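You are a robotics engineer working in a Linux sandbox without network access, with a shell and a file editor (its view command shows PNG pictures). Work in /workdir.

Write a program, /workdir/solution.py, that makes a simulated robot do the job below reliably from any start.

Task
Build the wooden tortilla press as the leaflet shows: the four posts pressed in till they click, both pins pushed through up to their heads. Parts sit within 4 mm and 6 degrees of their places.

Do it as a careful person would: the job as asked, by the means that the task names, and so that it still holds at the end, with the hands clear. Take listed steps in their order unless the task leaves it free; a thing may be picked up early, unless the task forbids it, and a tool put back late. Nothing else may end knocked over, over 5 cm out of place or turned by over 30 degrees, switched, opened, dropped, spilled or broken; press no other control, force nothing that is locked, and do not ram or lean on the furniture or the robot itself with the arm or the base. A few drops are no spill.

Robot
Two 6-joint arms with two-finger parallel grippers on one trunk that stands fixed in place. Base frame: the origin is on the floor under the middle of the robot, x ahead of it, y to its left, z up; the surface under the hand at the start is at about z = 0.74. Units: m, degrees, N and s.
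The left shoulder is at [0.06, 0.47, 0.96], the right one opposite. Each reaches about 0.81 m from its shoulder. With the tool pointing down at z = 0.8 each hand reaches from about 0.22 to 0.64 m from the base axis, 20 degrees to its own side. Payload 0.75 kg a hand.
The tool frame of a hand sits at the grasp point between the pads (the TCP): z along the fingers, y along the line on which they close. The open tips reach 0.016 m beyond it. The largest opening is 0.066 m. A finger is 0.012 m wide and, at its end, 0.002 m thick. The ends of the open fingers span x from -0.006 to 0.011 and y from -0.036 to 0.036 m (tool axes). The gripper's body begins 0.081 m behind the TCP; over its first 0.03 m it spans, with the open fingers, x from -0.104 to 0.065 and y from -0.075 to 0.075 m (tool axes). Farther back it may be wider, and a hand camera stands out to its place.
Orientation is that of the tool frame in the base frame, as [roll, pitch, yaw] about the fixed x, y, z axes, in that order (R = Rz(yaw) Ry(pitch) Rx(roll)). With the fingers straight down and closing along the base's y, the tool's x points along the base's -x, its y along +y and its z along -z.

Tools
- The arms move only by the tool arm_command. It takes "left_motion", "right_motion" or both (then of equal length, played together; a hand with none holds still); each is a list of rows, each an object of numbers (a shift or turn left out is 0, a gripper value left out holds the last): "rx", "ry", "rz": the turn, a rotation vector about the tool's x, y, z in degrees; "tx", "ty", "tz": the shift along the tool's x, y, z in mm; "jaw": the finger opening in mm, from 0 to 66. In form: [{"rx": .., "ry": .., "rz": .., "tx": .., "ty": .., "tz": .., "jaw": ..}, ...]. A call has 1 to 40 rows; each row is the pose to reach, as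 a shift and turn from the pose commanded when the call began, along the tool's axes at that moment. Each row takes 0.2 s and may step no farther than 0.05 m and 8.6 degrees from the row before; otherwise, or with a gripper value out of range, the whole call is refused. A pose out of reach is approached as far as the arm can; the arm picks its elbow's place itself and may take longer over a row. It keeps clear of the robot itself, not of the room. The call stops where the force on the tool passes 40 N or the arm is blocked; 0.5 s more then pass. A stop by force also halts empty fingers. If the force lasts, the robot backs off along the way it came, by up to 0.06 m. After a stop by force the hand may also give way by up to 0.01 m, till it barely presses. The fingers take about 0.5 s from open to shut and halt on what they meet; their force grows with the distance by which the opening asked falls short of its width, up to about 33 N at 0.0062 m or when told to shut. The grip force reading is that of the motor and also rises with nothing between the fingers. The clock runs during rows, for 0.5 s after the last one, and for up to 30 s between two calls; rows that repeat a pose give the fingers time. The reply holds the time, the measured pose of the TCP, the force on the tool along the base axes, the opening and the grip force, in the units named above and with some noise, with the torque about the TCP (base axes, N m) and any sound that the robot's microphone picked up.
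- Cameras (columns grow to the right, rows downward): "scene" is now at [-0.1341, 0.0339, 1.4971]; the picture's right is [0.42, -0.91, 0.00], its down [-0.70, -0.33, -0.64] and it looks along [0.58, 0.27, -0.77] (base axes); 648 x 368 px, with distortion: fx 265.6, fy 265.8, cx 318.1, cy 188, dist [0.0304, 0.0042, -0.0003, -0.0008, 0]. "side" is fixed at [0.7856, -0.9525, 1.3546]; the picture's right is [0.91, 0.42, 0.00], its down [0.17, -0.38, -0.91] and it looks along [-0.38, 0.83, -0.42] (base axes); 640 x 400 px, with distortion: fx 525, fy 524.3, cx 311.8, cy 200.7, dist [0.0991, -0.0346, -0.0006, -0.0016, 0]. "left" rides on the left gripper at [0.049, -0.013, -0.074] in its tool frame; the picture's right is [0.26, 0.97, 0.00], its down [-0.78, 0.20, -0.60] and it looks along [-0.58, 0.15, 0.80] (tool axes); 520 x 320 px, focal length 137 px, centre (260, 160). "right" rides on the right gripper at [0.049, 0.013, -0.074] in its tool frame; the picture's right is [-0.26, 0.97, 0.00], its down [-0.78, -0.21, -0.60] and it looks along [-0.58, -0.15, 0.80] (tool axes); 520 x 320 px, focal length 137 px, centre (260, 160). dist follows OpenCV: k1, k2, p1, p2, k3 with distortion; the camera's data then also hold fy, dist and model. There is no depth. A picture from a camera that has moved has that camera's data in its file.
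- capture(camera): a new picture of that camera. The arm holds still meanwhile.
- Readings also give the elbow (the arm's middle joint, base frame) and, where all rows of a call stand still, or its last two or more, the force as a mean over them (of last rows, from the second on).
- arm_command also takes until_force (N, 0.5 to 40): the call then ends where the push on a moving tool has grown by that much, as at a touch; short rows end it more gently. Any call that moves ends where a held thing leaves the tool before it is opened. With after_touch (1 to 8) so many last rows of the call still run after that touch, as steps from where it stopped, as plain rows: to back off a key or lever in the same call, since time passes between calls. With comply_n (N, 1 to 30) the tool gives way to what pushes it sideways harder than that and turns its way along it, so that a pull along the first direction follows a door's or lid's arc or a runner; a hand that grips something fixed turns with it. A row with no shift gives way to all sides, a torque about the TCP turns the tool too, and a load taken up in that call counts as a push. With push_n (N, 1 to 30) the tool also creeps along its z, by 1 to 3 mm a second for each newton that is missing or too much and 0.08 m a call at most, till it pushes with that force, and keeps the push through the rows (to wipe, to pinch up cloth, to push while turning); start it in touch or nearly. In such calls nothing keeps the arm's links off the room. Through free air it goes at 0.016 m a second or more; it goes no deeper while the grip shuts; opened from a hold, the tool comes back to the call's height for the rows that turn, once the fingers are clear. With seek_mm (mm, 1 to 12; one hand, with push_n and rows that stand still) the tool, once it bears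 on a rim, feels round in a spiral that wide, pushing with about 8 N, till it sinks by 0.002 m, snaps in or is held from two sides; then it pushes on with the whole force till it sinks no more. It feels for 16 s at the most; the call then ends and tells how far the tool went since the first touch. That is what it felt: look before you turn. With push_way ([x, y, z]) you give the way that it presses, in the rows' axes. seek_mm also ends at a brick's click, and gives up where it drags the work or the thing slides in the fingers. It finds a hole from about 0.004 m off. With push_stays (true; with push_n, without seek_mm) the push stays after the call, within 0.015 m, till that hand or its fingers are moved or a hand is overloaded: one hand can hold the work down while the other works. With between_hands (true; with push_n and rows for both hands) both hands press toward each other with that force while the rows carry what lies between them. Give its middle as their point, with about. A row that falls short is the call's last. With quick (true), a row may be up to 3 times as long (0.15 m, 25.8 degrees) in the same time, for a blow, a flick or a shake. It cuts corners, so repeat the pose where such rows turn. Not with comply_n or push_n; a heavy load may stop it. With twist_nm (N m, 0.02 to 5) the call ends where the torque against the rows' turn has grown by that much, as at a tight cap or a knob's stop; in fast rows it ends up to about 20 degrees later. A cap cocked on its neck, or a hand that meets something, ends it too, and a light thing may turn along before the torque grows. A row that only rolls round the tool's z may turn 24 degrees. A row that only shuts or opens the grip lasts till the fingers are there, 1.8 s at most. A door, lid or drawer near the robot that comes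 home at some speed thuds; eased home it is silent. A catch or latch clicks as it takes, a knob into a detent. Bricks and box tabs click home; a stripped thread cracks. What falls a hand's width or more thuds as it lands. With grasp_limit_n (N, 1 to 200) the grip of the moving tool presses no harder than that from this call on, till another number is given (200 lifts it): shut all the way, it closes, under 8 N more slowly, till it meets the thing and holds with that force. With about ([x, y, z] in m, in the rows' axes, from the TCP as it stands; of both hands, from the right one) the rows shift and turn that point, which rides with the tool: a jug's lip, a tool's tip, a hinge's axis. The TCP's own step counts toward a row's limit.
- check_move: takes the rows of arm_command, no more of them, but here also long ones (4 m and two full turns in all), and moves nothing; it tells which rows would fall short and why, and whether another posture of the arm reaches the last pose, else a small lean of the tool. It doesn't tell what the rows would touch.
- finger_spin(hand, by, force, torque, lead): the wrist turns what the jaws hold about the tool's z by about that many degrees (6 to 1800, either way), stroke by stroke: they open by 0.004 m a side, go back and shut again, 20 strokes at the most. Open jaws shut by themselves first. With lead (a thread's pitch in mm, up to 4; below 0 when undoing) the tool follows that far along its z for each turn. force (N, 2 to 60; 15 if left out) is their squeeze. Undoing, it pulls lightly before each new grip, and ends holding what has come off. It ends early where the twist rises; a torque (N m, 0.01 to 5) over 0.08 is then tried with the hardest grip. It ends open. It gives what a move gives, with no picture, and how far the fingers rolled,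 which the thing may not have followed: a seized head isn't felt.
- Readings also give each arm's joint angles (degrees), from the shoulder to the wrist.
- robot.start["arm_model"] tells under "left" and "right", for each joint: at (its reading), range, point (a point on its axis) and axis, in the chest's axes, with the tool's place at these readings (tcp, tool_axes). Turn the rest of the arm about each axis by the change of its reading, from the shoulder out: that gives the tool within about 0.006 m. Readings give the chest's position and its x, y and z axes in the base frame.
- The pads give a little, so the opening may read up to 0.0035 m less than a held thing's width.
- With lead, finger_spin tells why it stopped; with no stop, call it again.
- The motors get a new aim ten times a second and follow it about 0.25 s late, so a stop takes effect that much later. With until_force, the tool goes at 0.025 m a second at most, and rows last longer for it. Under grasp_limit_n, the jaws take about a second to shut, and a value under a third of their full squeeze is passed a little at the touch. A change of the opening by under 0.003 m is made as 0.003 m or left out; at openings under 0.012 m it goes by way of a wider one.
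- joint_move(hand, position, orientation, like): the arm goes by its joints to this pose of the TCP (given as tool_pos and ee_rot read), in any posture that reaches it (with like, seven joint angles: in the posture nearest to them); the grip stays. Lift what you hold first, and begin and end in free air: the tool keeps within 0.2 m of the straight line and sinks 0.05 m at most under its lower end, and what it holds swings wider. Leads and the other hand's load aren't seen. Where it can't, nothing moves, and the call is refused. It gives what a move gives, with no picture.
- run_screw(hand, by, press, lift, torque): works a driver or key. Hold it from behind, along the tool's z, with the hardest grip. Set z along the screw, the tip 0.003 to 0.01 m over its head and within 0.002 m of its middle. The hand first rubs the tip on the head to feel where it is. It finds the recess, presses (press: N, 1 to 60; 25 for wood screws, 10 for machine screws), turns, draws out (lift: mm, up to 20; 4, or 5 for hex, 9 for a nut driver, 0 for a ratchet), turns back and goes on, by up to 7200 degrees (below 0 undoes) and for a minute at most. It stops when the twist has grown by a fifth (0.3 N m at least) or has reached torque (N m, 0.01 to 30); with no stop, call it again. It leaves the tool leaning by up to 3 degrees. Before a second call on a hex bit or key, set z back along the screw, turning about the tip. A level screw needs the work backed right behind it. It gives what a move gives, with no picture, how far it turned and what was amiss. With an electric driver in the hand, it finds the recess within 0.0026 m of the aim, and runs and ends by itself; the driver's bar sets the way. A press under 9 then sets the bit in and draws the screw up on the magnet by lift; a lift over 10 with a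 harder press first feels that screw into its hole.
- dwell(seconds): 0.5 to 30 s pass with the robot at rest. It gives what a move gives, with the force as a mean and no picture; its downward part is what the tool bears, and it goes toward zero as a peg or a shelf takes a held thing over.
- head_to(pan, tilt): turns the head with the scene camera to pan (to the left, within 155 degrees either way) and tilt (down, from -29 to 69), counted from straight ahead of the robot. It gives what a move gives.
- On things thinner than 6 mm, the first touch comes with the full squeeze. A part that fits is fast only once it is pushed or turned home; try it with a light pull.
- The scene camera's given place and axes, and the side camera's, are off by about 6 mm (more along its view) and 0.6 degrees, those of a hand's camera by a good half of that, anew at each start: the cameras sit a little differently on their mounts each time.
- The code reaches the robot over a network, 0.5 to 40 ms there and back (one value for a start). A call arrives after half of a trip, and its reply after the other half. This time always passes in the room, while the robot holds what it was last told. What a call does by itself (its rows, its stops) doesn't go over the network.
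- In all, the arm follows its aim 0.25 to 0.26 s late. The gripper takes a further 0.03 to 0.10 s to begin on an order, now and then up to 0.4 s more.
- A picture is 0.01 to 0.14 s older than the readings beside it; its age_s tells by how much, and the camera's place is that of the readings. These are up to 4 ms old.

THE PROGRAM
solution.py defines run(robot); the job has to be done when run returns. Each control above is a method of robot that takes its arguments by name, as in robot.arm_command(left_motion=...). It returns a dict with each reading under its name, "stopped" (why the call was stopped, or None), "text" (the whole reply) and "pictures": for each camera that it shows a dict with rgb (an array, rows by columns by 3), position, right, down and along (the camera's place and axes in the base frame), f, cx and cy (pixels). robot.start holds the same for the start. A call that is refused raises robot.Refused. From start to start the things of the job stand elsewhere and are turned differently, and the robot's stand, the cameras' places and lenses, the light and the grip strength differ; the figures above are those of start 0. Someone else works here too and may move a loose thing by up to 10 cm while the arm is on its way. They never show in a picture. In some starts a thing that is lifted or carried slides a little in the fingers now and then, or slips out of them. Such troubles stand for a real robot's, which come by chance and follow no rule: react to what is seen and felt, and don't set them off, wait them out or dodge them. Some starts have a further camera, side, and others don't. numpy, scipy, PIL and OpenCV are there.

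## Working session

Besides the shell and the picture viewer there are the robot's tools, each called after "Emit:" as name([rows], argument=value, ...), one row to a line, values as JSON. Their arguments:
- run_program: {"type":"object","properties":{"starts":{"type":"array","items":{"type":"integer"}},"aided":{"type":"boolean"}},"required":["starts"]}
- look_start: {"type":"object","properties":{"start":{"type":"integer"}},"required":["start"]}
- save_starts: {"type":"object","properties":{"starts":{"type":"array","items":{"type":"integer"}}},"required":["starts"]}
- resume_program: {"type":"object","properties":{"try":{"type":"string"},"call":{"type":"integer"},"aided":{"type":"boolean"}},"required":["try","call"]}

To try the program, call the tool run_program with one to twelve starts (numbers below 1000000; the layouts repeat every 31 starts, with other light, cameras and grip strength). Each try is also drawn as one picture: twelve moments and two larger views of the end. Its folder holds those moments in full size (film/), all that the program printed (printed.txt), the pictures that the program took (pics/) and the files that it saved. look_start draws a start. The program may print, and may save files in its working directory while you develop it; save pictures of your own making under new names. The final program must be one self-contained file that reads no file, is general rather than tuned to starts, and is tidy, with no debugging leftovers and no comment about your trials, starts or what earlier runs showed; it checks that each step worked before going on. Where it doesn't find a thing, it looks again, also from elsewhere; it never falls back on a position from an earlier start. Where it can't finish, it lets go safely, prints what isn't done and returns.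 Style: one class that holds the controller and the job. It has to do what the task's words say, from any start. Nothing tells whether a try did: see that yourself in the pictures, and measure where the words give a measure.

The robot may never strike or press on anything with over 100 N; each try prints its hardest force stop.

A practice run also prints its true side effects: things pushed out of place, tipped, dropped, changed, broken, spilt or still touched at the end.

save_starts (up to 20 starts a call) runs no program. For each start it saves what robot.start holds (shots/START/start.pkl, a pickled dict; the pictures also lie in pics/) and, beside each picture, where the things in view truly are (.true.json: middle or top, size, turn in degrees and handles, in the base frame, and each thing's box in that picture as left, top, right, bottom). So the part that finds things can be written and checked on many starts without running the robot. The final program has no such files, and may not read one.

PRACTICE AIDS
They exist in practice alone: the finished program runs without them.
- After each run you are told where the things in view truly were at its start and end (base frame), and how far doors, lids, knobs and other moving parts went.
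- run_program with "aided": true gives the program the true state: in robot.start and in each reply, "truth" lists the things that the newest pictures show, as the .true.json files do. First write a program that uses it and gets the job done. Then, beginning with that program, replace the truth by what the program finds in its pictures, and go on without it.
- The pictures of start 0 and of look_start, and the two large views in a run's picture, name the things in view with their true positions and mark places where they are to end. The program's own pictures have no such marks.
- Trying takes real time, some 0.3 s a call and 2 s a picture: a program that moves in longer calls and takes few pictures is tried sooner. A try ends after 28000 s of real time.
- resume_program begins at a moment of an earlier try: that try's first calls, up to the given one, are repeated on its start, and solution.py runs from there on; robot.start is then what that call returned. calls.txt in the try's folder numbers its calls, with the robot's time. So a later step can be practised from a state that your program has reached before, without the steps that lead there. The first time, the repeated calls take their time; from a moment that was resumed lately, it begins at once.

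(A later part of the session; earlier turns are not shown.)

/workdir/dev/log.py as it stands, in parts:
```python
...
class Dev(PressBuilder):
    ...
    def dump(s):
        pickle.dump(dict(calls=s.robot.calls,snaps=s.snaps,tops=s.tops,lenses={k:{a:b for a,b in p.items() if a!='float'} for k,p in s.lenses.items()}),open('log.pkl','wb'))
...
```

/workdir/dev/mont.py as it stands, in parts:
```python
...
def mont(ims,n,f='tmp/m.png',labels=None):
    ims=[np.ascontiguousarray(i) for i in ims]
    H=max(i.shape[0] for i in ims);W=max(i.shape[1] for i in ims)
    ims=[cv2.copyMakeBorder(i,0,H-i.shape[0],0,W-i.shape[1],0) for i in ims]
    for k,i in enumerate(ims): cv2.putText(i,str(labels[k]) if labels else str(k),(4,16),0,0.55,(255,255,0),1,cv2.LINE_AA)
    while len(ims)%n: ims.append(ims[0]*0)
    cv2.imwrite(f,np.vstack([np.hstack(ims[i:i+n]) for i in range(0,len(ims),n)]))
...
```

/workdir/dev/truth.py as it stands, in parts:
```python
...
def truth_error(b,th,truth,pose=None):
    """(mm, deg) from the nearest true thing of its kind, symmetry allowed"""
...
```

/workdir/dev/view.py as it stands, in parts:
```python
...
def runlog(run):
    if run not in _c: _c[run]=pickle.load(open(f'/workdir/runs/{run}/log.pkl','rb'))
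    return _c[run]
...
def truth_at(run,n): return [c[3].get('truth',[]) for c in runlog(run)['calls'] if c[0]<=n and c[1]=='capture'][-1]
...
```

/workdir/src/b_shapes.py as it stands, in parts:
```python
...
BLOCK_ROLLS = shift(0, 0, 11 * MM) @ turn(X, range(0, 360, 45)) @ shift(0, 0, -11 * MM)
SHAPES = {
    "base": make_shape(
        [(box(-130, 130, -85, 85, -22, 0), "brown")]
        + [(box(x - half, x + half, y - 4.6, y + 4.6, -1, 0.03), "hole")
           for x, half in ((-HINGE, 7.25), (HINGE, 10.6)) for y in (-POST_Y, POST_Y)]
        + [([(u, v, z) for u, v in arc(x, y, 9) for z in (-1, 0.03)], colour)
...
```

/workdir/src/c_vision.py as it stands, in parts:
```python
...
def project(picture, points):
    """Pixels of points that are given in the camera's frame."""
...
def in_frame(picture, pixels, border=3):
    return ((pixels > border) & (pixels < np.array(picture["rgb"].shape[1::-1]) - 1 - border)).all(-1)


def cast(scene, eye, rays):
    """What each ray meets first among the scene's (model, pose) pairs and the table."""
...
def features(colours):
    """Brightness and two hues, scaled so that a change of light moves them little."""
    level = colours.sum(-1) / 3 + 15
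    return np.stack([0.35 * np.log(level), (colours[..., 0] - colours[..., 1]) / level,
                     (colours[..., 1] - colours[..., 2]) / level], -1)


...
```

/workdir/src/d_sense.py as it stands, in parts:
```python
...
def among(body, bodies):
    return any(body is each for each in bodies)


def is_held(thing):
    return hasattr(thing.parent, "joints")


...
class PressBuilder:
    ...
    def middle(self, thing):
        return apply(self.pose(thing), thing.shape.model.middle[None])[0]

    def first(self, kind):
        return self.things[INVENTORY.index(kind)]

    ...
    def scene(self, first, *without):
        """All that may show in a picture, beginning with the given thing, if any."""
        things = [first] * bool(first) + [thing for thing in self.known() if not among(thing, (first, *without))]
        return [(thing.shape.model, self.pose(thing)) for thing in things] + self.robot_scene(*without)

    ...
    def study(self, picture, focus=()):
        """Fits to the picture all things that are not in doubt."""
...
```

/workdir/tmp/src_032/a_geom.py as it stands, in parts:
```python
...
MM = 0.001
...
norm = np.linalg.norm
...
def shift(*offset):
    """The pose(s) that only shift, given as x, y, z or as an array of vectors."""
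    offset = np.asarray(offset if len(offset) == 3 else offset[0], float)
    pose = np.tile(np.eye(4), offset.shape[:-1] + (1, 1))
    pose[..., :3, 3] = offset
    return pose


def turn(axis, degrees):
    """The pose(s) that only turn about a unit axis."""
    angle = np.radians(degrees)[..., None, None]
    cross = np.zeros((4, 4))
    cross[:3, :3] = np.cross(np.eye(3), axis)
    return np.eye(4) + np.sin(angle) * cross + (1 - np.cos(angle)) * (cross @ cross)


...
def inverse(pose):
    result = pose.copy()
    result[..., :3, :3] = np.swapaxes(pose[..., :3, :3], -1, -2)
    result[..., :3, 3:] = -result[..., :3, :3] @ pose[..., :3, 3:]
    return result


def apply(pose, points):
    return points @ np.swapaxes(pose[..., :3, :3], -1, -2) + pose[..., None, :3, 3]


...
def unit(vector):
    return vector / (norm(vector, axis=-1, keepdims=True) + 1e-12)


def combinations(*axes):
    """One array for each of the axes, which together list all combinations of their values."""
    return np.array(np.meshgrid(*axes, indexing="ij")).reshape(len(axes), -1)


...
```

```bash
cd /workdir && sed -n 195,260p src/d_sense.py && sed -n 1,140p src/e_find.py && cat dev/view.py
```

```text
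        things = [first] * bool(first) + [thing for thing in self.known() if not among(thing, (first, *without))]
        return [(thing.shape.model, self.pose(thing)) for thing in things] + self.robot_scene(*without)

    def photograph(self, name):
        reply = self.robot.capture(camera=name)
        picture = dict(reply["pictures"][name], camera=self.cameras[name])
        self.clicked |= "snap" in reply["text"].partition("heard:")[2]
        if name not in self.arms:
            picture["camera"].parent.pose = stated_pose(picture)
        return picture

    def look(self, name, *focus):
        """Takes a picture and learns from it."""
        self.study(self.photograph(name), focus)

    def study(self, picture, focus=()):
        """Fits to the picture all things that are not in doubt."""
        camera, things = picture["camera"], self.known()
        scene = self.scene(None)
        for thing in self.things:
            thing.seen, thing.absent = 0, False
        sighted = [(thing, outline(picture, self.pose(camera), scene, k)) for k, thing in enumerate(things)
                   if thing.sure or among(thing, focus)]
        sighted.sort(key=lambda each: (each[0].missed > 0, -len(each[1].pixels)))
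        standing = [(thing, edges) for thing, edges in sighted if not is_held(thing) and len(edges.pixels) >= 10]
        guess = self.guess_camera(picture, standing) if standing else None
        for thing, edges in sighted:
            if len(edges.pixels) >= 10 or among(thing, focus):
                self.sight(picture, thing, among(thing, focus), None if is_held(thing) else guess)
                guess = None if thing.seen and not is_held(thing) and len(edges.pixels) > 60 else guess
        for thing in focus:
            if thing.seen and upside_down(picture, self.pose(camera), self.scene(thing)):
                thing.pose, thing.sure, self.job = thing.pose @ BLOCK_ROLLS[4], False, None
                raise Setback("the block is upside down")

    def guess_camera(self, picture, sighted):
        """Where a camera of doubtful pose is, judged by all that stands in its view; None if it is known well."""
        pose, doubt = self.pose(picture["camera"]), self.doubt(picture["camera"], sighted[0][0])
        edges = Record(pixels=np.vstack([each.pixels for _, each in sighted]),
                       normals=np.vstack([each.normals for _, each in sighted]),
                       sides=np.hstack([each.sides for _, each in sighted]),
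                       jacobian=np.vstack([-each.jacobian @ adjoint(inverse(self.pose(thing)) @ pose)
                                           for thing, each in sighted]))
        if np.median(norm(edges.jacobian @ root(doubt), axis=1)) < 2.5:
            return None
        return pose @ from_twist(search(picture, edges, root(doubt)))

    def sight(self, picture, thing, in_focus, guess=None):
        """Fits one thing to the picture. A thing in focus is also sought farther off, for it may have moved. A held
        pin shows so badly to its own hand's camera that only a gross shift counts."""
        camera, scene, lead = picture["camera"], self.scene(thing), thing.shape.lead[None]
        self.loosen(thing, spread(0.03, 0.02))
        pose, doubt, freedom = self.pose(camera), self.doubt(thing, camera), self.freedom(thing)
        if guess is not None:
            lever = adjoint(inverse(scene[0][1]) @ guess)
            pose, doubt = guess, self.doubt(thing, None) + lever @ spread(3, 0.7) @ lever.T
        doubt = 2 * doubt + thing.shape.blur
        result = fit(picture, pose, scene, 0, doubt)
        wider = fit(picture, pose, scene, 0, doubt + freedom) if in_focus else None
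        if wider and wider.share > GOOD_SHARE and (not result or wider.share > result.share + 0.05 + 4 / wider.count):
            result = wider
        if result and result.share > GOOD_SHARE + 2 / result.count:
            gross = norm(apply(from_twist(result.twist), lead) - lead) > 6 * MM
            if gross or thing.kind != "pin" or thing.parent is not camera.parent:
                self.loosen(thing, freedom * (result is wider))
                self.take_in(picture, thing, result)

    # ------------------------------------------------------------ finding

    def level(self, thing):
        """A function that gives the height of what the thing would lie on at some places."""
        holders = [each for each in self.known() if each is not thing and each.kind in thing.shape.holders]

        def height(places):
            result = np.full(len(places), TABLE)
            for holder in holders:
                rails = holder.kind == "rest"
                for own, half in placed(self.pose(holder), holder.shape.blocks[:1 if rails else None]):
                    above = (np.abs((places[:, :2] - own[:2, 3]) @ own[:2, :2]) < half[:2]).all(1)
                    result[above] = np.maximum(result[above], own[2, 3] + half[2] + 0.01 * rails)
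            return result

        return height

    def laid(self, thing, pose):
        """The pose nearest to this one in which the thing lies on what is under it."""
        shape = thing.shape
        lies, middle = shape.lies, apply(pose, shape.model.middle[None])
        if thing.kind == "pin":
            rest = self.first("rest")
            lies = lies[:1] if distances(middle, placed(self.pose(rest), rest.shape.blocks))[0] < 0.02 else lies[1:]
        lies = (lies[:, None] @ shape.symmetries).reshape(-1, 4, 4)
        lie = lies[(lies[:, 2, :3] @ pose[2, :3]).argmax()]
        turned = pose @ inverse(lie)
        yaw = np.degrees(np.arctan2(turned[1, 0] - turned[0, 1], turned[0, 0] + turned[1, 1]))
        return shift(np.r_[middle[0, :2], self.level(thing)(middle)]) @ turn(Z, yaw) @ lie

    def judge(self, view, maps, thing, pose, leaning=False):
        """Fits the thing to the picture from this pose on, and rates the outcome by its colours and its edges."""
        shape = thing.shape
        self.put(thing, None, pose, np.zeros((6, 6)))
        scene, doubt = self.scene(thing), self.freedom(thing, 3, 5, (3, 9) if leaning else shape.wobble)
        doubt[:3, :3] += np.diag((0.05 * np.ptp(shape.model.corners, axis=0) * (np.abs(pose[2, :3]) < 0.1)) ** 2)
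        result = fit(view.picture, view.camera, scene, 0,
                     doubt + self.doubt(thing, view.picture["camera"]) / 4 + spread(1.2, 0.3), 6)
        if not result:
            return Record(score=0)
        pose = pose @ from_twist(result.twist)
        sunk = max(TABLE - apply(pose, shape.model.corners)[:, 2].min(), 0) * leaning
        ray = apply(pose, shape.model.middle[None])[0] - view.camera[:3, 3]
        pose = shift(ray * sunk / min(ray[2], -0.01)) @ pose
        gap = distances(apply(pose, shape.skin), self.furniture(*self.family(thing))).min()
        unlikely = gap < -0.012 or (leaning and (gap > 5 * MM or sunk > 9 * MM))
        colour = 0 if unlikely else max(exact_score(view, shape.model, maps, pose), 0)
        share = result.share / (1 + upside_down(view.picture, view.camera, [(shape.model, pose)] + scene[1:]))
        return Record(pose=pose if leaning else self.laid(thing, pose), doubt=doubt, fit=result, share=share,
                      score=colour * (share + 0.05) ** 1.5)

    def detect(self, picture, thing, near=None):
        """Seeks the thing anew in a picture, near a point or anywhere. Gives how well it was met, 0 if not at all."""
        shape, before, close = thing.shape, self.pose(thing), among(picture["camera"].parent, self.arms.values())
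        view = read_view(picture, self.pose(picture["camera"]), self.scene(None, *self.family(thing)), self.table,
                         [(shape.model, before)] * thing.found)
        maps = evidence(view, shape.model)

        def allowed(places, margin):
            inside = within(self.table, places, margin + 0.03)
            return inside if near is None else inside & (norm(places[:, :2] - near[:2], axis=1) < 0.14 + margin)

        def best_of(poses, *more, leaning=False):
            options = [self.judge(view, maps, thing, pose, leaning) for pose in poses] + list(more)
            return max(options, key=lambda option: option.score, default=Record(score=0))

        best = best_of(suggest(view, shape, maps, self.level(thing), allowed, 8)
                       + [self.laid(thing, before)] * thing.found)
        if best.score:
            pivots = np.array([shape.model.middle, shape.model.solids[0].corners.mean(0)])
            middle, core = shift(apply(best.pose, pivots))
            best = best_of([pivot @ turn(Z, angle) @ inverse(pivot) @ best.pose for pivot, angle in
                            ((middle, 180), (core, 0), (core, 90), (core, 180), (core, 270))], best)
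            if close and shape.mass and best.share < 0.75:
                poses = [best.pose] + leanings(view, shape, maps, middle[:3, 3], self.furniture(thing))
                leaning = best_of([pose @ twin for pose in poses for twin in shape.twins], leaning=True)
                best = leaning if leaning.score > best.score and leaning.share > best.share + 0.12 else best
        if best.score < (100 if close else 15) or best.share < (GOOD_SHARE if close else 0.35):
            self.put(thing, None, before, self.freedom(thing))
            return 0
        self.put(thing, None, best.pose, best.doubt)
        thing.found, thing.missed = True, 0
        if close or best.share > SURE_SHARE:
            self.loosen(thing, self.freedom(thing, 40, 20, (0, 0)))
            self.take_in(picture, thing, best.fit)
        return best.share

    def vagueness(self, arm, tool, thing):
        """How vague a picture from this pose of the tool would leave the place of the thing's lead."""
        camera = self.cameras[arm.side]
        edges = outline(self.lenses[arm.side], tool @ camera.pose, self.scene(thing, arm), 0)
        doubt = np.linalg.inv(edges.jacobian.T @ edges.jacobian + np.linalg.inv(self.freedom(thing)))
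        lever = adjoint(shift(-thing.shape.lead))[:3]
        return np.sqrt(np.trace(lever @ doubt @ lever.T) + (0.4 * MM) ** 2)

    def inspect(self, arm, point, distance, thing=None, roll=None, gap=0.018):
        """Brings the hand's camera to where it sees the point well, and the thing if one is given, and takes a
        picture. Gives None where the arm can't get there."""
        tilt, lean, spin = combinations((0, 20, 35, 50, 65), range(0, 360, 30), range(0, 360, 20))
        tools = (shift(point) @ turn(Z, lean) @ turn(Y, tilt) @ turn(Z, spin - lean) @ turn(X, 180)
                 @ shift(0, 0, -distance))
        cost, bends = self.reach(arm, tools[:, None])
        joints = np.nan_to_num(postures(arm.side, tools)[np.arange(len(tools)), bends])
        cost += ((tilt - 15) / 40) ** 2 + np.abs(joints - arm.joints).max(1) / 150
        if roll is not None:
            cost += ((joints[:, 5] - roll) / 40) ** 2
        if thing:
            cost += 6 * hidden(apply(inverse(tools) @ self.pose(thing), thing.shape.skin)).mean(1)
        for earlier in self.viewpoints:
            cost += 2 * (norm(tools[:, :3] - earlier[:3], axis=(1, 2)) < 0.7)
        index = cost.reshape(-1, 18).argmin(1) + 18 * np.arange(len(cost) // 18)
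        options = []
        for i in index[np.argsort(cost[index])][:np.isfinite(cost[index]).sum()]:
            goal = joints[i] - arm.basis @ arm.errors
            if len(options) < (20 if thing else 1) and self.path_room(arm, [goal, goal], WIDEST)[0].min() > gap:
                options.append((cost[i] + (2 * np.log(self.vagueness(arm, tools[i], thing)) if thing else 0), i))
        if not options:
            return None
        i = min(options)[1]
        self.travel(arm, tools[i], bends[i], None if arm.held else WIDEST)
        return self.photograph(arm.side)

    def spot(self, arm, part, *more):
        """Looks at the part in the other hand from where it shows best. Gives whether the view from there is good."""
        picture = self.inspect(arm, self.middle(part), 0.11, part, gap=0.035)
        if picture:
            self.study(picture, (part, *more))
        return bool(picture) and self.vagueness(arm, self.pose(arm), part) < 1.4 * MM

    def close_up(self, point, distance, thing=None):
        """A picture of the point by the hand that is nearer to it, or else by the other."""
        for arm in sorted(self.arms.values(), key=lambda arm: norm(point - SHOULDERS[arm.side]) + 0.2 * bool(arm.held)):
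            if norm(point[:2] - self.pose(self.other(arm))[:2, 3]) < 0.35:
                self.stand_by(self.other(arm))
            for farther in (0, 0.08):
                picture = self.inspect(arm, point, distance + farther, thing)
                if picture:
                    return picture
        return None
import sys,os
from dev.load import *
from PIL import Image
exec(open('/workdir/dev/snap.py').read())
from dev.mont import mont
_c={}
def runlog(run):
    if run not in _c: _c[run]=pickle.load(open(f'/workdir/runs/{run}/log.pkl','rb'))
    return _c[run]
def loadpic(run,n,cam):
    caps=[c[0] for c in runlog(run)['calls'] if c[1]=='capture' and c[2]['camera']==cam];fs=sorted(glob.glob(f'/workdir/runs/{run}/pics/*_{cam}.png'),key=lambda f:int(os.path.basename(f).split('_')[0]))
    f=fs[len(fs)-len(caps):][caps.index(n)][:-4] if n else fs[0][:-4];j=json.load(open(f+'.json'));p=dict(j);p['rgb']=np.array(Image.open(f+'.png').convert('RGB'));return p
def at(run,n):
    L=runlog(run);S,foc,cam=L['snaps'][n];s=int(run.split('start')[1])%31
    st=pickle.load(open(f'/workdir/shots/{s}/start.pkl','rb'));st['pictures']=L['lenses']
    b=PressBuilder(Record(start=st));restore(b,S);p=loadpic(run,n,cam);p['camera']=b.cameras[cam];return b,p,[b.things[i] for i in foc]
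def top(run,n):
    L=runlog(run);st=pickle.load(open('/workdir/shots/0/start.pkl','rb'));st['pictures']=L['lenses']
    b=PressBuilder(Record(start=st));restore(b,L['tops'][n][0] if n in L['tops'] else L['snaps'][n][0]);return b
def truth_at(run,n): return [c[3].get('truth',[]) for c in runlog(run)['calls'] if c[0]<=n and c[1]=='capture'][-1]
def overlay(b,p,things=None,f=3,crop=None,pad=25):
    im=cv2.resize(p['rgb'][...,::-1],None,fx=f,fy=f,interpolation=cv2.INTER_CUBIC);px=[]
    for t in things or b.known():
        e=outline(p,b.pose(p['camera']),b.scene(t),0)
        if len(e.pixels)<2: continue
        d,s=match(p,e,1.5);px+=list(e.pixels)
        for u,dd,ss in zip(e.pixels,d,s):
            col=(255,0,0) if ss<.035 else (0,255,0) if abs(dd)<.8 else (255,0,255)
            cv2.circle(im,tuple(np.round(((u+.5)*f-.5)*8).astype(int)),8,col,-1,cv2.LINE_AA,3)
    if crop:
        m=(np.min(px,0)+np.max(px,0))/2 if px else np.array([260,100]);x0=int(np.clip(m[0]-crop[0]/2,0,im.shape[1]/f-crop[0])*f);y0=int(np.clip(m[1]-crop[1]/2,0,im.shape[0]/f-crop[1])*f)
        im=im[y0:y0+crop[1]*f,x0:x0+crop[0]*f]
    return im
if __name__=='__main__':
    # run:n[:kind] ...
    ims=[];f=int(os.environ.get('F',3));W=os.environ.get('W','170,130');crop=tuple(map(int,W.split(','))) if W!='0' else None
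    for a in sys.argv[1:]:
        run,n,*k=a.split(':');b,p,foc=at(run,int(n));b.study(p,foc)
        th=[t for t in b.known() if t.kind.replace(' ','_') in k] if k and k!=['all'] else None if k else foc
        if k and len(k)==2 and k[1].isdigit(): th=[th[int(k[1])]]
        ims.append(overlay(b,p,th,f,crop))
    mont(ims,int(os.environ.get('N',3)),labels=sys.argv[1:])
```

```bash
cd /workdir && grep -n "BLOCK_ROLLS\|\"block\"" src/*.py && sed -n '/^def features/,/^def /p' src/c_vision.py && grep -n "upside" runs/036_*/printed.txt | head -30; ls runs/036_start94 | head
```

```text
src/b_shapes.py:60:BLOCK_ROLLS = shift(0, 0, 11 * MM) @ turn(X, range(0, 360, 45)) @ shift(0, 0, -11 * MM)
src/b_shapes.py:79:    "block": make_shape(
src/b_shapes.py:86:        (Z, 2), lead=(0, 0, -12), centre=(0, 0, 10), mass=0.03, twins=BLOCK_ROLLS,
src/bb_steps.py:27:       make_step("pressure block", "block", (0, 0, RIB_TOP), -Z, 45, 12, 35, 1, host="plate", tolerance=3),
src/cc_detect.py:133:    if model is not SHAPES["block"].model or norm(sight) > 0.3 or abs(unit(sight)[2]) < 0.45:
src/d_sense.py:12:INVENTORY = ("base", "plate", "leaflet", "board", "tall post", "tall post", "short post", "short post", "block",
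src/d_sense.py:227:                thing.pose, thing.sure, self.job = thing.pose @ BLOCK_ROLLS[4], False, None
def features(colours):
    """Brightness and two hues, scaled so that a change of light moves them little."""
    level = colours.sum(-1) / 3 + 15
    return np.stack([0.35 * np.log(level), (colours[..., 0] - colours[..., 1]) / level,
                     (colours[..., 1] - colours[..., 2]) / level], -1)


def shine_shifts(model, index, sight, pull):
runs/036_start101/printed.txt:2:Setback at the pressure block: the block is upside down.
runs/036_start112/printed.txt:4:Setback at the pressure block: the block is upside down.
runs/036_start112/printed.txt:5:Setback at the pressure block: the block is upside down.
runs/036_start112/printed.txt:6:Setback at the pressure block: the block is upside down.
runs/036_start114/printed.txt:4:Setback at the pressure block: the block is upside down.
runs/036_start116/printed.txt:6:Setback at the pressure block: the block is upside down.
runs/036_start93/printed.txt:4:Setback at the pressure block: the block is upside down.
runs/036_start94/printed.txt:2:Setback at the pressure block: the block is upside down.
runs/036_start94/printed.txt:7:Setback at the pressure block: the block is upside down.
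runs/036_start98/printed.txt:4:Setback at the pressure block: the block is upside down.
runs/036_start99/printed.txt:6:Setback at the pressure block: the block is upside down.
calls.txt
film
film.png
log.pkl
log.txt
pics
printed.txt
solution.py
```

```bash
cd /workdir && sed -n 55,95p src/b_shapes.py; ls runs | sed 's/_start.*//' | uniq -c | tr '\n' ' '; for r in runs/*; do [ -f $r/log.pkl ] && echo -n "$(basename $r):$(ls $r/pics | wc -l) "; done; df -h . | tail -1
cat > tmp/face.py <<'E'
from dev.view import *
import dev.load as L_
from multiprocessing import Pool
TW=shift(0,0,.011)@turn(X,180)@shift(0,0,-.011)
def face(picture,camera,scene):
    pose,eye=scene[0][1],camera[:3,3]
    sight=apply(inverse(pose),eye[None])[0]-0.011*Z
    x,y=combinations(range(-32,33,1),range(-17,18,1))
    points=apply(pose,np.c_[x,y,0*x+22*(sight[2]>0)]*MM);pixels=project(picture,apply(inverse(camera),points))
    shows=in_frame(picture,pixels)&(cast(scene,eye,unit(points-eye)).thing==0)
    u,v=np.clip(pixels.round().astype(int),0,np.array(picture['rgb'].shape[1::-1])-1).T
    return dict(sight=sight,x=x,y=y,shows=shows,rgb=picture['rgb'][v,u])
def one(a):
    run,n=a
    try: b,p,foc=at(run,n)
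    except Exception as e: return None
    t=b.first('block')
    if not among(t,foc): return None
    try: b.study(p,foc);flag=False
    except Setback: t.pose=t.pose@BLOCK_ROLLS[4];flag=True
    if not t.seen: return None
    s=face(p,b.pose(p['camera']),b.scene(t))
    tr=truth_at(run,n)
    try: e=[truth_error(b,t,tr,b.pose(t)@k) for k in(np.eye(4),TW)]
    except Exception: e=[[np.nan]*2]*2
    return dict(s,run=run,n=n,held=is_held(t),seen=t.seen,flag=flag,e=np.array(e),cam=[k for k,c in b.cameras.items() if c is p['camera']][0],placed=t.parent is b.first('plate'))
if __name__=='__main__':
    jobs=[(r,n) for r in sys.argv[2:] for n,s in runlog(r)['snaps'].items() if 8 in s[1]]
    print(len(jobs))
    R=[r for r in Pool(2).map(one,jobs) if r];pickle.dump(R,open(sys.argv[1],'wb'))
    print(len(R))
    for r in R:
        if r['flag']: print(r['run'],r['n'],r['held'],r['cam'],r['sight'].round(3),r['e'].round().ravel())
E
time ./py tmp/face.py tmp/face36.pkl $(ls runs | grep '^036_')
```

```text
        wobble=(0.4, 0.7), hole=hole * MM)


HINGE, POST_Y, POST_HALF = 101.7, 23.5, 7.3
LOW_HOLE, HIGH_HOLE, RIB_TOP = 31, 80, 46
BLOCK_ROLLS = shift(0, 0, 11 * MM) @ turn(X, range(0, 360, 45)) @ shift(0, 0, -11 * MM)
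SHAPES = {
    "base": make_shape(
        [(box(-130, 130, -85, 85, -22, 0), "brown")]
        + [(box(x - half, x + half, y - 4.6, y + 4.6, -1, 0.03), "hole")
           for x, half in ((-HINGE, 7.25), (HINGE, 10.6)) for y in (-POST_Y, POST_Y)]
        + [([(u, v, z) for u, v in arc(x, y, 9) for z in (-1, 0.03)], colour)
           for x, colour in ((-HINGE, "green_dot"), (HINGE, "red_dot")) for y in (-60, 60)],
        [(-130, 130, -85, 85, -22, 0)]),
    "plate": make_shape(
        [(box(-85, 85, -85, 85, 0, 15.5), "brown"),
         (along_y(arc(-HINGE, LOW_HOLE, 14.7, 90, 270, 8) + [(78, 15), (78, 45.7)], -15, 15), "brown"),
         (box(-15.2, 15.2, -5.1, 5.1, 45, 45.73), "hole"),
         (along_y(arc(-HINGE, LOW_HOLE, 4.3, pieces=12), -15.03, 15.03), "hole")],
        [(-85, 85, -85, 85, 0, 16), (-117, 78, -15, 15, 16, RIB_TOP)],
        make_grips(Y, 30, (-100, 76, -1, 1, 16, RIB_TOP), [(x, 0, 31) for x in (-15, -6, 3)], range(-45, 46, 15)),
        lead=(-HINGE, 0, LOW_HOLE), centre=(-6, 0, 15), mass=0.4),
    "short post": make_post(LOW_HOLE, 7.1, "green", (7, 16, 24)),
    "tall post": make_post(HIGH_HOLE, 10.6, "red", (9, 25, 42, 58, 72)),
    "block": make_shape(
        [(box(-29.75, 29.75, -14.75, 14.75, 0.25, 21.75), "yellow"),
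         (box(-14.5, 14.5, -4.5, 4.5, -12, 0.5), "pine")],
        [(-30, 30, -15, 15, 0, 22), (-14.5, 14.5, -4.5, 4.5, -12, 0)],
        make_grips(Y, 30, (-29, 29, -1, 1, 1, 21), [(x, 0, 12) for x in (-20, -10, 0, 10, 20)])
        + make_grips(Z, 22, (-29, 29, -14, 14, 10, 12), [(x, 0, 11) for x in (-25, 25)])
        + make_grips(X, 60, (-1, 1, -14, 14, 1, 21), [(0, 0, 12)]),
        (Z, 2), lead=(0, 0, -12), centre=(0, 0, 10), mass=0.03, twins=BLOCK_ROLLS,
        lies=((X, 0), (X, 90), (X, 180), (X, 49), (X, 20), (Y, 20), (Y, 38), (Y, 90)), wobble=(1, 2)),
    "lever": make_shape(
        [(along_y(arc(0, 0, 12, -90, 90, 8) + [(-161, 12), (-161, -12)], -15, 15), "beech"),
         ([(x, u, v) for x, r in ((-160, 8.6), (-215, 11.8), (-226, 11), (-232, 7), (-234, 3))
           for u, v in arc(0, 0, r)], "beech"),
         (along_y(arc(0, 0, 4.3, pieces=12), -15.03, 15.03), "pine_hole")],
        [(-161, 12, -15, 15, -12, 12), (-234, -161, -12, 12, -12, 12)],
        make_grips(Y, 30, (-160, 5, -1, 1, -11, 11), [(-x, 0, 0) for x in range(30, 151, 20)], range(-60, 61, 15))
        + make_grips(Z, 24, (-160, 5, -14, 14, -1, 1), [(-x, 0, 0) for x in (50, 100, 150)], range(-45, 46, 15)),
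      1 003       1 004       1 005       1 006       1 007       3 008       3 009       3 010       3 011       6 012       1 013       6 014       1 015      12 016       4 017      12 018      12 019      12 020       1 021       1 022      12 023      12 024      12 025      12 026      12 027      12 028      12 029      12 030       8 031      12 032      12 033      12 034       8 035      12 036 004_start3:0 005_start24:0 006_start3:0 007_start3:0 008_start1:0 008_start11:0 008_start3:0 009_start0:0 009_start1:0 009_start3:0 010_start28:0 010_start3:0 010_start7:0 011_start28:0 011_start3:0 011_start7:0 012_start13:0 012_start23:0 012_start28:0 012_start29:0 012_start7:0 012_start8:0 013_start29:0 014_start1:0 014_start14:0 014_start28:0 014_start29:0 014_start7:0 014_start8:0 015_start8:0 016_start10:0 016_start15:0 016_start17:0 016_start2:0 016_start20:0 016_start21:0 016_start24:0 016_start25:0 016_start27:0 016_start4:0 016_start5:0 016_start6:0 017_start1:0 017_start28:0 017_start7:0 017_start8:0 018_start0:0 018_start10:0 018_start11:0 018_start17:0 018_start18:0 018_start19:0 018_start2:0 018_start20:0 018_start21:0 018_start4:0 018_start5:0 018_start6:0 019_start10:0 019_start11:0 019_start12:0 019_start13:0 019_start17:0 019_start2:0 019_start20:0 019_start21:0 019_start3:0 019_start4:0 019_start6:0 019_start9:0 020_start38:0 020_start45:0 020_start46:0 020_start47:0 020_start53:0 020_start54:0 020_start55:0 020_start56:0 020_start57:0 020_start58:0 020_start60:0 020_start61:0 021_start53:0 022_start58:0 023_start62:0 023_start63:0 023_start67:0 023_start68:0 023_start70:0 023_start72:0 023_start78:0 023_start80:0 023_start81:0 023_start84:0 023_start89:0 023_start90:0 024_start100:0 024_start102:0 024_start104:0 024_start105:0 024_start106:0 024_start107:0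 024_start108:0 024_start110:0 024_start113:0 024_start95:0 024_start96:0 024_start97:0 025_start124:0 025_start126:0 025_start128:0 025_start129:0 025_start138:0 025_start139:0 025_start140:0 025_start142:0 025_start143:0 025_start146:0 025_start147:0 025_start148:0 026_start102:0 026_start105:0 026_start107:0 026_start113:0 026_start125:0 026_start149:0 026_start150:0 026_start151:0 026_start152:0 026_start153:0 026_start154:0 026_start97:0 027_start158:0 027_start161:0 027_start162:0 027_start163:0 027_start164:0 027_start165:0 027_start166:0 027_start167:0 027_start168:0 027_start172:0 027_start175:0 027_start176:0 031_start186:0 031_start189:0 031_start191:0 031_start197:0 031_start199:0 031_start203:0 031_start207:0 031_start210:0 034_start14:0 034_start15:0 034_start16:0 034_start17:0 034_start18:0 034_start19:0 034_start20:0 034_start21:0 034_start22:0 034_start23:0 034_start24:0 034_start25:0 035_start14:146 035_start16:142 035_start18:346 035_start19:36 035_start20:132 035_start21:584 035_start23:40 035_start24:128 036_start101:360 036_start103:322 036_start109:1010 036_start111:1050 036_start112:362 036_start114:1050 036_start115:374 036_start116:360 036_start93:358 036_start94:402 036_start98:334 036_start99:358 /dev/vda        252G  5.8G   76G   8% /
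218
217
036_start101 354 True right [ 0.1 -0.  -0.1] [14. 79.  6. 24.]
036_start112 448 True right [ 0.1  0.  -0. ] [ 3. 41. 11. 84.]
036_start112 493 True left [0.  0.  0.1] [  2.   0.  12. 180.]
036_start112 518 True left [ 0.  -0.  -0.1] [ 9. 87.  4.  1.]
036_start114 515 True right [ 0.  -0.1  0. ] [16. 85.  5.  3.]
036_start116 448 True left [ 0.  -0.  -0.1] [ 7. 77.  6. 54.]
036_start93 457 True right [ 0.  -0.1 -0.1] [10. 51.  3. 50.]
036_start94 398 False left [-0.  -0.   0.2] [  4.   1.  11. 179.]
036_start94 443 False left [ 0.  -0.   0.1] [  3.   3.  13. 177.]
036_start98 431 True left [-0.  -0.   0.1] [ 9. 82.  5. 24.]
036_start99 505 True left [ 0.  -0.  -0.1] [10. 89.  6.  2.]ls: cannot access 'runs/004_start3/pics': No such file or directory
ls: cannot access 'runs/005_start24/pics': No such file or directory
ls: cannot access 'runs/006_start3/pics': No such file or directory
ls: cannot access 'runs/007_start3/pics': No such file or directory
ls: cannot access 'runs/008_start1/pics': No such file or directory
ls: cannot access 'runs/008_start11/pics': No such file or directory
ls: cannot access 'runs/008_start3/pics': No such file or directory
ls: cannot access 'runs/009_start0/pics': No such file or directory
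ls: cannot access 'runs/009_start1/pics': No such file or directory
ls: cannot access 'runs/009_start3/pics': No such file or directory
ls: cannot access 'runs/010_start28/pics': No such file or directory
ls: cannot access 'runs/010_start3/pics': No such file or directory
ls: cannot access 'runs/010_start7/pics': No such file or directory
ls: cannot access 'runs/011_start28/pics': No such file or directory
ls: cannot access 'runs/011_start3/pics': No such file or directory
ls: cannot access 'runs/011_start7/pics': No such file or directory
ls: cannot access 'runs/012_start13/pics': No such file or directory
ls: cannot access 'runs/012_start23/pics': No such file or directory
ls: cannot access 'runs/012_start28/pics': No such file or directory
ls: cannot access 'runs/012_start29/pics': No such file or directory
ls: cannot access 'runs/012_start7/pics': No such file or directory
ls: cannot access 'runs/012_start8/pics': No such file or directory
ls: cannot access 'runs/013_start29/pics': No such file or directory
ls: cannot access 'runs/014_start1/pics': No such file or directory
ls: cannot access 'runs/014_start14/pics': No such file or directory
ls: cannot access 'runs/014_start28/pics': No such file or directory
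ls: cannot access 'runs/014_start29/pics': No such file or directory
ls: cannot access 'runs/014_start7/pics': No such file or directory
ls: cannot access 'runs/014_start8/pics': No such file or directory
ls: cannot access 'runs/015_start8/pics': No such file or directory
ls: cannot access 'runs/016_start10/pics': No such file or directory
ls: cannot access 'runs/016_start15/pics': No such file or directory
ls: cannot access 'runs/016_start17/pics': No such file or directory
ls: cannot access 'runs/016_start2/pics': No such file or directory
ls: cannot access 'runs/016_start20/pics': No such file or directory
ls: cannot access 'runs/016_start21/pics': No such file or directory
ls: cannot access 'runs/016_start24/pics': No such file or directory
ls: cannot access 'runs/016_start25/pics': No such file or directory
ls: cannot access 'runs/016_start27/pics': No such file or directory
ls: cannot access 'runs/016_start4/pics': No such file or directory
ls: cannot access 'runs/016_start5/pics': No such file or directory
ls: cannot access 'runs/016_start6/pics': No such file or directory
ls: cannot access 'runs/017_start1/pics': No such file or directory
ls: cannot access 'runs/017_start28/pics': No such file or directory
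ls: cannot access 'runs/017_start7/pics': No such file or directory
ls: cannot access 'runs/017_start8/pics': No such file or directory
ls: cannot access 'runs/018_start0/pics': No such file or directory
ls: cannot access 'runs/018_start10/pics': No such file or directory
ls: cannot access 'runs/018_start11/pics': No such file or directory
ls: cannot access 'runs/018_start17/pics': No such file or directory
ls: cannot access 'runs/018_start18/pics': No such file or directory
ls: cannot access 'runs/018_start19/pics': No such file or directory
ls: cannot access 'runs/018_start2/pics': No such file or directory
ls: cannot access 'runs/018_start20/pics': No such file or directory
ls: cannot access 'runs/018_start21/pics': No such file or directory
ls: cannot access 'runs/018_start4/pics': No such file or directory
ls: cannot access 'runs/018_start5/pics': No such file or directory
ls: cannot access 'runs/018_start6/pics': No such file or directory
ls: cannot access 'runs/019_start10/pics': No such file or directory
ls: cannot access 'runs/019_start11/pics': No such file or directory
ls: cannot access 'runs/019_start12/pics': No such file or directory
ls: cannot access 'runs/019_start13/pics': No such file or directory
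ls: cannot access 'runs/019_start17/pics': No such file or directory
ls: cannot access 'runs/019_start2/pics': No such file or directory
ls: cannot access 'runs/019_start20/pics': No such file or directory
ls: cannot access 'runs/019_start21/pics': No such file or directory
ls: cannot access 'runs/019_start3/pics': No such file or directory
ls: cannot access 'runs/019_start4/pics': No such file or directory
ls: cannot access 'runs/019_start6/pics': No such file or directory
ls: cannot access 'runs/019_start9/pics': No such file or directory
ls: cannot access 'runs/020_start38/pics': No such file or directory
ls: cannot access 'runs/020_start45/pics': No such file or directory
ls: cannot access 'runs/020_start46/pics': No such file or directory
ls: cannot access 'runs/020_start47/pics': No such file or directory
ls: cannot access 'runs/020_start53/pics': No such file or directory
ls: cannot access 'runs/020_start54/pics': No such file or directory
ls: cannot access 'runs/020_start55/pics': No such file or directory
ls: cannot access 'runs/020_start56/pics': No such file or directory
ls: cannot access 'runs/020_start57/pics': No such file or directory
ls: cannot access 'runs/020_start58/pics': No such file or directory
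ls: cannot access 'runs/020_start60/pics': No such file or directory
ls: cannot access 'runs/020_start61/pics': No such file or directory
ls: cannot access 'runs/021_start53/pics': No such file or directory
ls: cannot access 'runs/022_start58/pics': No such file or directory
ls: cannot access 'runs/023_start62/pics': No such file or directory
ls: cannot access 'runs/023_start63/pics': No such file or directory
ls: cannot access 'runs/023_start67/pics': No such file or directory
ls: cannot access 'runs/023_start68/pics': No such file or directory
ls: cannot access 'runs/023_start70/pics': No such file or directory
ls: cannot access 'runs/023_start72/pics': No such file or directory
ls: cannot access 'runs/023_start78/pics': No such file or directory
ls: cannot access 'runs/023_start80/pics': No such file or directory
ls: cannot access 'runs/023_start81/pics': No such file or directory
ls: cannot access 'runs/023_start84/pics': No such file or directory
ls: cannot access 'runs/023_start89/pics': No such file or directory
ls: cannot access 'runs/023_start90/pics': No such file or directory
ls: cannot access 'runs/024_start100/pics': No such file or directory
ls: cannot access 'runs/024_start102/pics': No such file or directory
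ls: cannot access 'runs/024_start104/pics': No such file or directory
ls: cannot access 'runs/024_start105/pics': No such file or directory
ls: cannot access 'runs/024_start106/pics': No such file or directory
ls: cannot access 'runs/024_start107/pics': No such file or directory
ls: cannot access 'runs/024_start108/pics': No such file or directory
ls: cannot access 'runs/024_start110/pics': No such file or directory
ls: cannot access 'runs/024_start113/pics': No such file or directory
ls: cannot access 'runs/024_start95/pics': No such file or directory
ls: cannot access 'runs/024_start96/pics': No such file or directory
ls: cannot access 'runs/024_start97/pics': No such file or directory
ls: cannot access 'runs/025_start124/pics': No such file or directory
ls: cannot access 'runs/025_start126/pics': No such file or directory
ls: cannot access 'runs/025_start128/pics': No such file or directory
ls: cannot access 'runs/025_start129/pics': No such file or directory
ls: cannot access 'runs/025_start138/pics': No such file or directory
ls: cannot access 'runs/025_start139/pics': No such file or directory
ls: cannot access 'runs/025_start140/pics': No such file or directory
ls: cannot access 'runs/025_start142/pics': No such file or directory
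ls: cannot access 'runs/025_start143/pics': No such file or directory
ls: cannot access 'runs/025_start146/pics': No such file or directory
ls: cannot access 'runs/025_start147/pics': No such file or directory
ls: cannot access 'runs/025_start148/pics': No such file or directory
ls: cannot access 'runs/026_start102/pics': No such file or directory
ls: cannot access 'runs/026_start105/pics': No such file or directory
ls: cannot access 'runs/026_start107/pics': No such file or directory
ls: cannot access 'runs/026_start113/pics': No such file or directory
ls: cannot access 'runs/026_start125/pics': No such file or directory
ls: cannot access 'runs/026_start149/pics': No such file or directory
ls: cannot access 'runs/026_start150/pics': No such file or directory
ls: cannot access 'runs/026_start151/pics': No such file or directory
ls: cannot access 'runs/026_start152/pics': No such file or directory
ls: cannot access 'runs/026_start153/pics': No such file or directory
ls: cannot access 'runs/026_start154/pics': No such file or directory
ls: cannot access 'runs/026_start97/pics': No such file or directory
ls: cannot access 'runs/027_start158/pics': No such file or directory
ls: cannot access 'runs/027_start161/pics': No such file or directory
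ls: cannot access 'runs/027_start162/pics': No such file or directory
ls: cannot access 'runs/027_start163/pics': No such file or directory
ls: cannot access 'runs/027_start164/pics': No such file or directory
ls: cannot access 'runs/027_start165/pics': No such file or directory
ls: cannot access 'runs/027_start166/pics': No such file or directory
ls: cannot access 'runs/027_start167/pics': No such file or directory
ls: cannot access 'runs/027_start168/pics': No such file or directory
ls: cannot access 'runs/027_start172/pics': No such file or directory
ls: cannot access 'runs/027_start175/pics': No such file or directory
ls: cannot access 'runs/027_start176/pics': No such file or directory
ls: cannot access 'runs/031_start186/pics': No such file or directory
ls: cannot access 'runs/031_start189/pics': No such file or directory
ls: cannot access 'runs/031_start191/pics': No such file or directory
ls: cannot access 'runs/031_start197/pics': No such file or directory
ls: cannot access 'runs/031_start199/pics': No such file or directory
ls: cannot access 'runs/031_start203/pics': No such file or directory
ls: cannot access 'runs/031_start207/pics': No such file or directory
ls: cannot access 'runs/031_start210/pics': No such file or directory
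ls: cannot access 'runs/034_start14/pics': No such file or directory
ls: cannot access 'runs/034_start15/pics': No such file or directory
ls: cannot access 'runs/034_start16/pics': No such file or directory
ls: cannot access 'runs/034_start17/pics': No such file or directory
ls: cannot access 'runs/034_start18/pics': No such file or directory
ls: cannot access 'runs/034_start19/pics': No such file or directory
ls: cannot access 'runs/034_start20/pics': No such file or directory
ls: cannot access 'runs/034_start21/pics': No such file or directory
ls: cannot access 'runs/034_start22/pics': No such file or directory
ls: cannot access 'runs/034_start23/pics': No such file or directory
ls: cannot access 'runs/034_start24/pics': No such file or directory
ls: cannot access 'runs/034_start25/pics': No such file or directory

real	0m27.091s
user	0m47.842s
sys	0m0.655s
```

```bash
cd /workdir && ./py tmp/face.py tmp/face35.pkl $(ls runs | grep '^035_') 2>&1 | tail -12; cat > tmp/fl2.py <<'E'
from dev.view import *
ims=[];labs=[]
for a in sys.argv[1:]:
    run,n=a.split(':');b,p,foc=at(run,int(n));t=b.first('block')
    try: b.study(p,foc)
    except Setback: t.pose=t.pose@BLOCK_ROLLS[4]
    m=project(p,apply(inverse(b.pose(p['camera'])),b.middle(t)[None]))[0].astype(int)
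    h,w=p['rgb'].shape[:2];x0=int(np.clip(m[0]-50,0,w-100));y0=int(np.clip(m[1]-40,0,h-80))
    ims.append(cv2.resize(p['rgb'][y0:y0+80,x0:x0+100,::-1],None,fx=3,fy=3,interpolation=cv2.INTER_CUBIC));labs.append(a[4:])
mont(ims,4,labels=labs)
E
./py tmp/fl2.py 036_start94:398 036_start94:443 036_start112:448 036_start112:493 036_start112:518 036_start101:354 036_start114:515 036_start116:448 036_start93:457 036_start98:431 036_start99:505
```

```text
169
168
035_start14 243 False left [-0.1 -0.   0.1] [ 10. 135.   2.   3.]
035_start14 245 False left [-0.1 -0.   0.1] [ 10. 135.   2.   3.]
035_start14 251 True left [-0.1 -0.   0. ] [ 10. 133.   3.   2.]
035_start16 56 False right [-0.1  0.   0.1] [  9. 139.   3.  13.]
035_start16 58 False right [-0.1  0.   0.1] [ 10. 139.   2.  11.]
035_start16 66 True right [-0.1  0.   0.1] [ 13. 138.   2.  11.]
```

View /workdir/tmp/m.png

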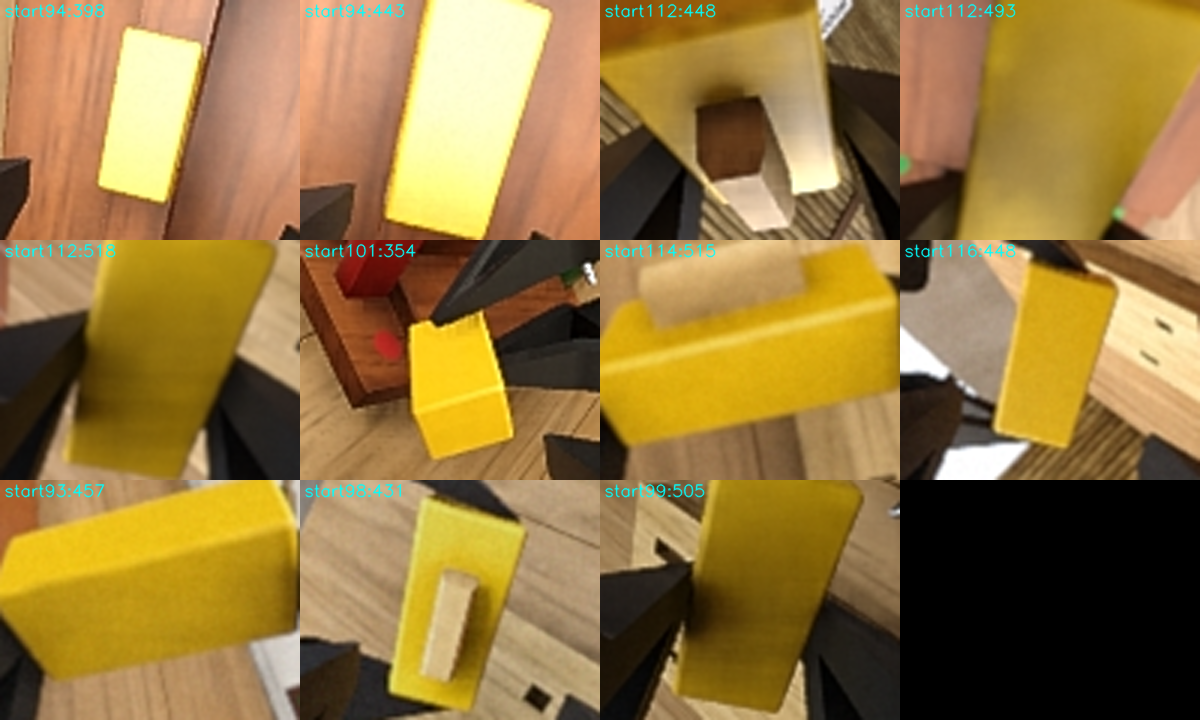

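```bash
cd /workdir && sed -n '/^def cast/,/^def /p' src/c_vision.py | head -50; cat > tmp/fa2.py <<'E'
from dev.view import *
R=pickle.load(open('tmp/face36.pkl','rb'))+pickle.load(open('tmp/face35.pkl','rb'))
model=SHAPES['block'].model
def meas(r,step=1):
    s=r['sight'];x,y=r['x'],r['y'];up=s[2]>0
    if norm(s)>.3 or abs(unit(s)[2])<.3: return None
    k=r['shows']&(np.abs(x)<=27)&(np.abs(y)<=12)
    if step>1: k&=(x%2==1)&(y%2==0)
    eye=s+.011*Z;P=np.c_[x,y,0*x+22*up][k]*MM
    h=cast([(model,BLOCK_ROLLS[4*up])],eye,unit(P-eye))
    ten=h.depth<norm(P-eye,axis=1)-1*MM
    x,y=x[k]/27,y[k]/12
    if ten.sum()<70/step**2 or (~ten).sum()<120/step**2: return None
    hue=features(r['rgb'][k].astype(float))[:,2]
    A=np.c_[ten,x*0+1,x,y,x*x,x*y,y*y]
    c=np.linalg.lstsq(A,hue,rcond=None)[0]
    c1=np.linalg.lstsq(A[:,:4],hue,rcond=None)[0]
    return -c[0],-c1[0],np.percentile(hue,80),unit(s)[2],norm(s),ten.sum(),(~ten).sum(),(r['rgb'][k].max(1)>250).mean()
out=[]
for r in R:
    m=meas(r)
    if m is None: continue
    e=r['e'];right=e[0,0]<e[1,0]
    has=(m[3]<0)==right
    out.append((has,m[0]/m[2],r['run'][4:],r['n'],r['held'],np.round(m,2).tolist(),e.round().ravel().tolist()))
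for has in (True,False):
    A=sorted([o for o in out if o[0]==has],key=lambda o:o[1]*(1 if has else -1));print(has,len(A))
    for o in A[:14]: print('%.2f'%o[1],*o[2:])
E
./py tmp/fa2.py
```

```text
def cast(scene, eye, rays):
    """What each ray meets first among the scene's (model, pose) pairs and the table."""
    count = len(rays)
    hit = Record(depth=np.where(rays[:, 2] < -1e-3, (TABLE - eye[2]) / np.minimum(rays[:, 2], -1e-3), 9.0) + 0.006,
                 thing=np.full(count, -1), solid=np.zeros(count, int), normal=np.tile(Z, (count, 1)),
                 colour=np.tile(np.array(COLOURS["table"], float), (count, 1)))
    for k, (model, pose) in enumerate(scene):
        origin, ways = (eye - pose[:3, 3]) @ pose[:3, :3], rays @ pose[:3, :3]
        middle = model.middle - origin
        index = np.flatnonzero(middle @ middle - np.maximum(ways @ middle, 0) ** 2 < model.radius ** 2)
        for first in range(0, len(index), 2000):
            near = index[first:first + 2000]
            slope = (ways[near] @ model.planes[..., :3].reshape(-1, 3).T).reshape(len(near), *model.planes.shape[:2])
            slope[np.abs(slope) < 1e-9] = 1e-9
            reach = -(model.planes[..., :3] @ origin + model.planes[..., 3]) / slope
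            entries = np.where(slope < 0, reach, -9)
            face, entry = entries.argmax(2), entries.max(2)
            entry[(entry > np.where(slope > 0, reach, 9).min(2)) | (entry < 0)] = 99
            rows = np.flatnonzero(entry.min(1) < hit.depth[near])
            solid, near = entry[rows].argmin(1), near[rows]
            hit.depth[near], hit.thing[near], hit.solid[near] = entry[rows, solid], k, solid
            hit.normal[near] = model.planes[solid, face[rows, solid], :3] @ pose[:3, :3].T
            hit.colour[near] = model.colours[solid]
    return hit


def features(colours):
True 110
-0.12 start112 448 True [-0.05, -0.01, 0.46, -0.56, 0.08, 595.0, 780.0, 0.11] [3.0, 41.0, 11.0, 84.0]
0.08 start98 415 False [0.06, 0.21, 0.69, -0.34, 0.14, 494.0, 881.0, 0.0] [7.0, 3.0, 11.0, 3.0]
0.09 start114 504 False [0.07, 0.2, 0.72, -0.33, 0.14, 496.0, 879.0, 0.0] [5.0, 1.0, 16.0, 1.0]
0.09 start18 168 False [0.06, 0.16, 0.67, -0.33, 0.14, 498.0, 877.0, 0.0] [5.0, 1.0, 13.0, 1.0]
0.10 start18 170 False [0.07, 0.16, 0.7, -0.39, 0.11, 507.0, 868.0, 0.0] [5.0, 1.0, 13.0, 1.0]
0.12 start98 417 False [0.09, 0.27, 0.78, -0.4, 0.12, 504.0, 871.0, 0.0] [7.0, 2.0, 11.0, 2.0]
0.12 start114 506 False [0.09, 0.21, 0.73, -0.39, 0.11, 507.0, 868.0, 0.0] [5.0, 2.0, 16.0, 2.0]
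0.17 start14 195 False [0.13, 0.29, 0.76, -0.33, 0.14, 494.0, 881.0, 0.0] [1.0, 1.0, 13.0, 1.0]
0.17 start114 513 True [0.14, 0.3, 0.83, -0.5, 0.09, 519.0, 856.0, 0.0] [6.0, 2.0, 17.0, 2.0]
0.17 start18 180 True [0.13, 0.27, 0.78, -0.45, 0.09, 518.0, 857.0, 0.0] [5.0, 2.0, 14.0, 2.0]
0.17 start20 184 False [0.15, 0.32, 0.83, -0.33, 0.14, 496.0, 879.0, 0.0] [2.0, 1.0, 11.0, 1.0]
0.19 start18 72 False [0.15, 0.34, 0.8, -0.32, 0.13, 494.0, 881.0, 0.0] [5.0, 2.0, 16.0, 2.0]
0.19 start20 281 False [0.16, 0.29, 0.87, -0.31, 0.14, 513.0, 862.0, 0.0] [2.0, 3.0, 12.0, 3.0]
0.19 start24 230 True [0.14, 0.24, 0.76, -0.86, 0.1, 475.0, 900.0, 0.0] [4.0, 1.0, 14.0, 179.0]
False 30
0.48 start24 66 False [0.38, 0.37, 0.79, -0.97, 0.14, 371.0, 1004.0, 0.0] [999, 999, 999, 999]
0.47 start16 180 False [0.45, 0.5, 0.96, -0.94, 0.14, 389.0, 986.0, 0.14] [999, 999, 999, 999]
0.47 start20 260 False [0.44, 0.46, 0.93, -0.94, 0.12, 422.0, 953.0, 0.0] [999, 999, 999, 999]
0.46 start24 68 False [0.39, 0.41, 0.86, -0.96, 0.11, 381.0, 994.0, 0.0] [999, 999, 999, 999]
0.45 start20 258 False [0.42, 0.45, 0.92, -0.96, 0.14, 378.0, 997.0, 0.0] [999, 999, 999, 999]
0.44 start24 150 False [0.37, 0.41, 0.83, -0.94, 0.15, 380.0, 995.0, 0.0] [999, 999, 999, 999]
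0.44 start16 182 False [0.43, 0.51, 0.97, -0.91, 0.11, 409.0, 966.0, 0.16] [999, 999, 999, 999]
0.40 start24 152 False [0.35, 0.42, 0.88, -0.92, 0.12, 400.0, 975.0, 0.0] [999, 999, 999, 999]
0.40 start112 466 False [0.21, 0.25, 0.53, -0.97, 0.12, 371.0, 1004.0, 0.0] [999, 999, 999, 999]
0.39 start20 237 False [0.34, 0.41, 0.85, -0.99, 0.14, 350.0, 1025.0, 0.0] [999, 999, 999, 999]
0.39 start112 464 False [0.21, 0.23, 0.53, -0.96, 0.14, 380.0, 995.0, 0.79] [999, 999, 999, 999]
0.37 start20 239 False [0.32, 0.38, 0.85, -0.99, 0.12, 360.0, 1015.0, 0.0] [999, 999, 999, 999]
0.31 start14 218 False [0.19, 0.19, 0.62, -1.0, 0.15, 341.0, 1034.0, 0.71] [999, 999, 999, 999]
0.28 start16 135 False [0.23, 0.31, 0.83, -0.94, 0.13, 389.0, 986.0, 0.15] [999, 999, 999, 999]
```

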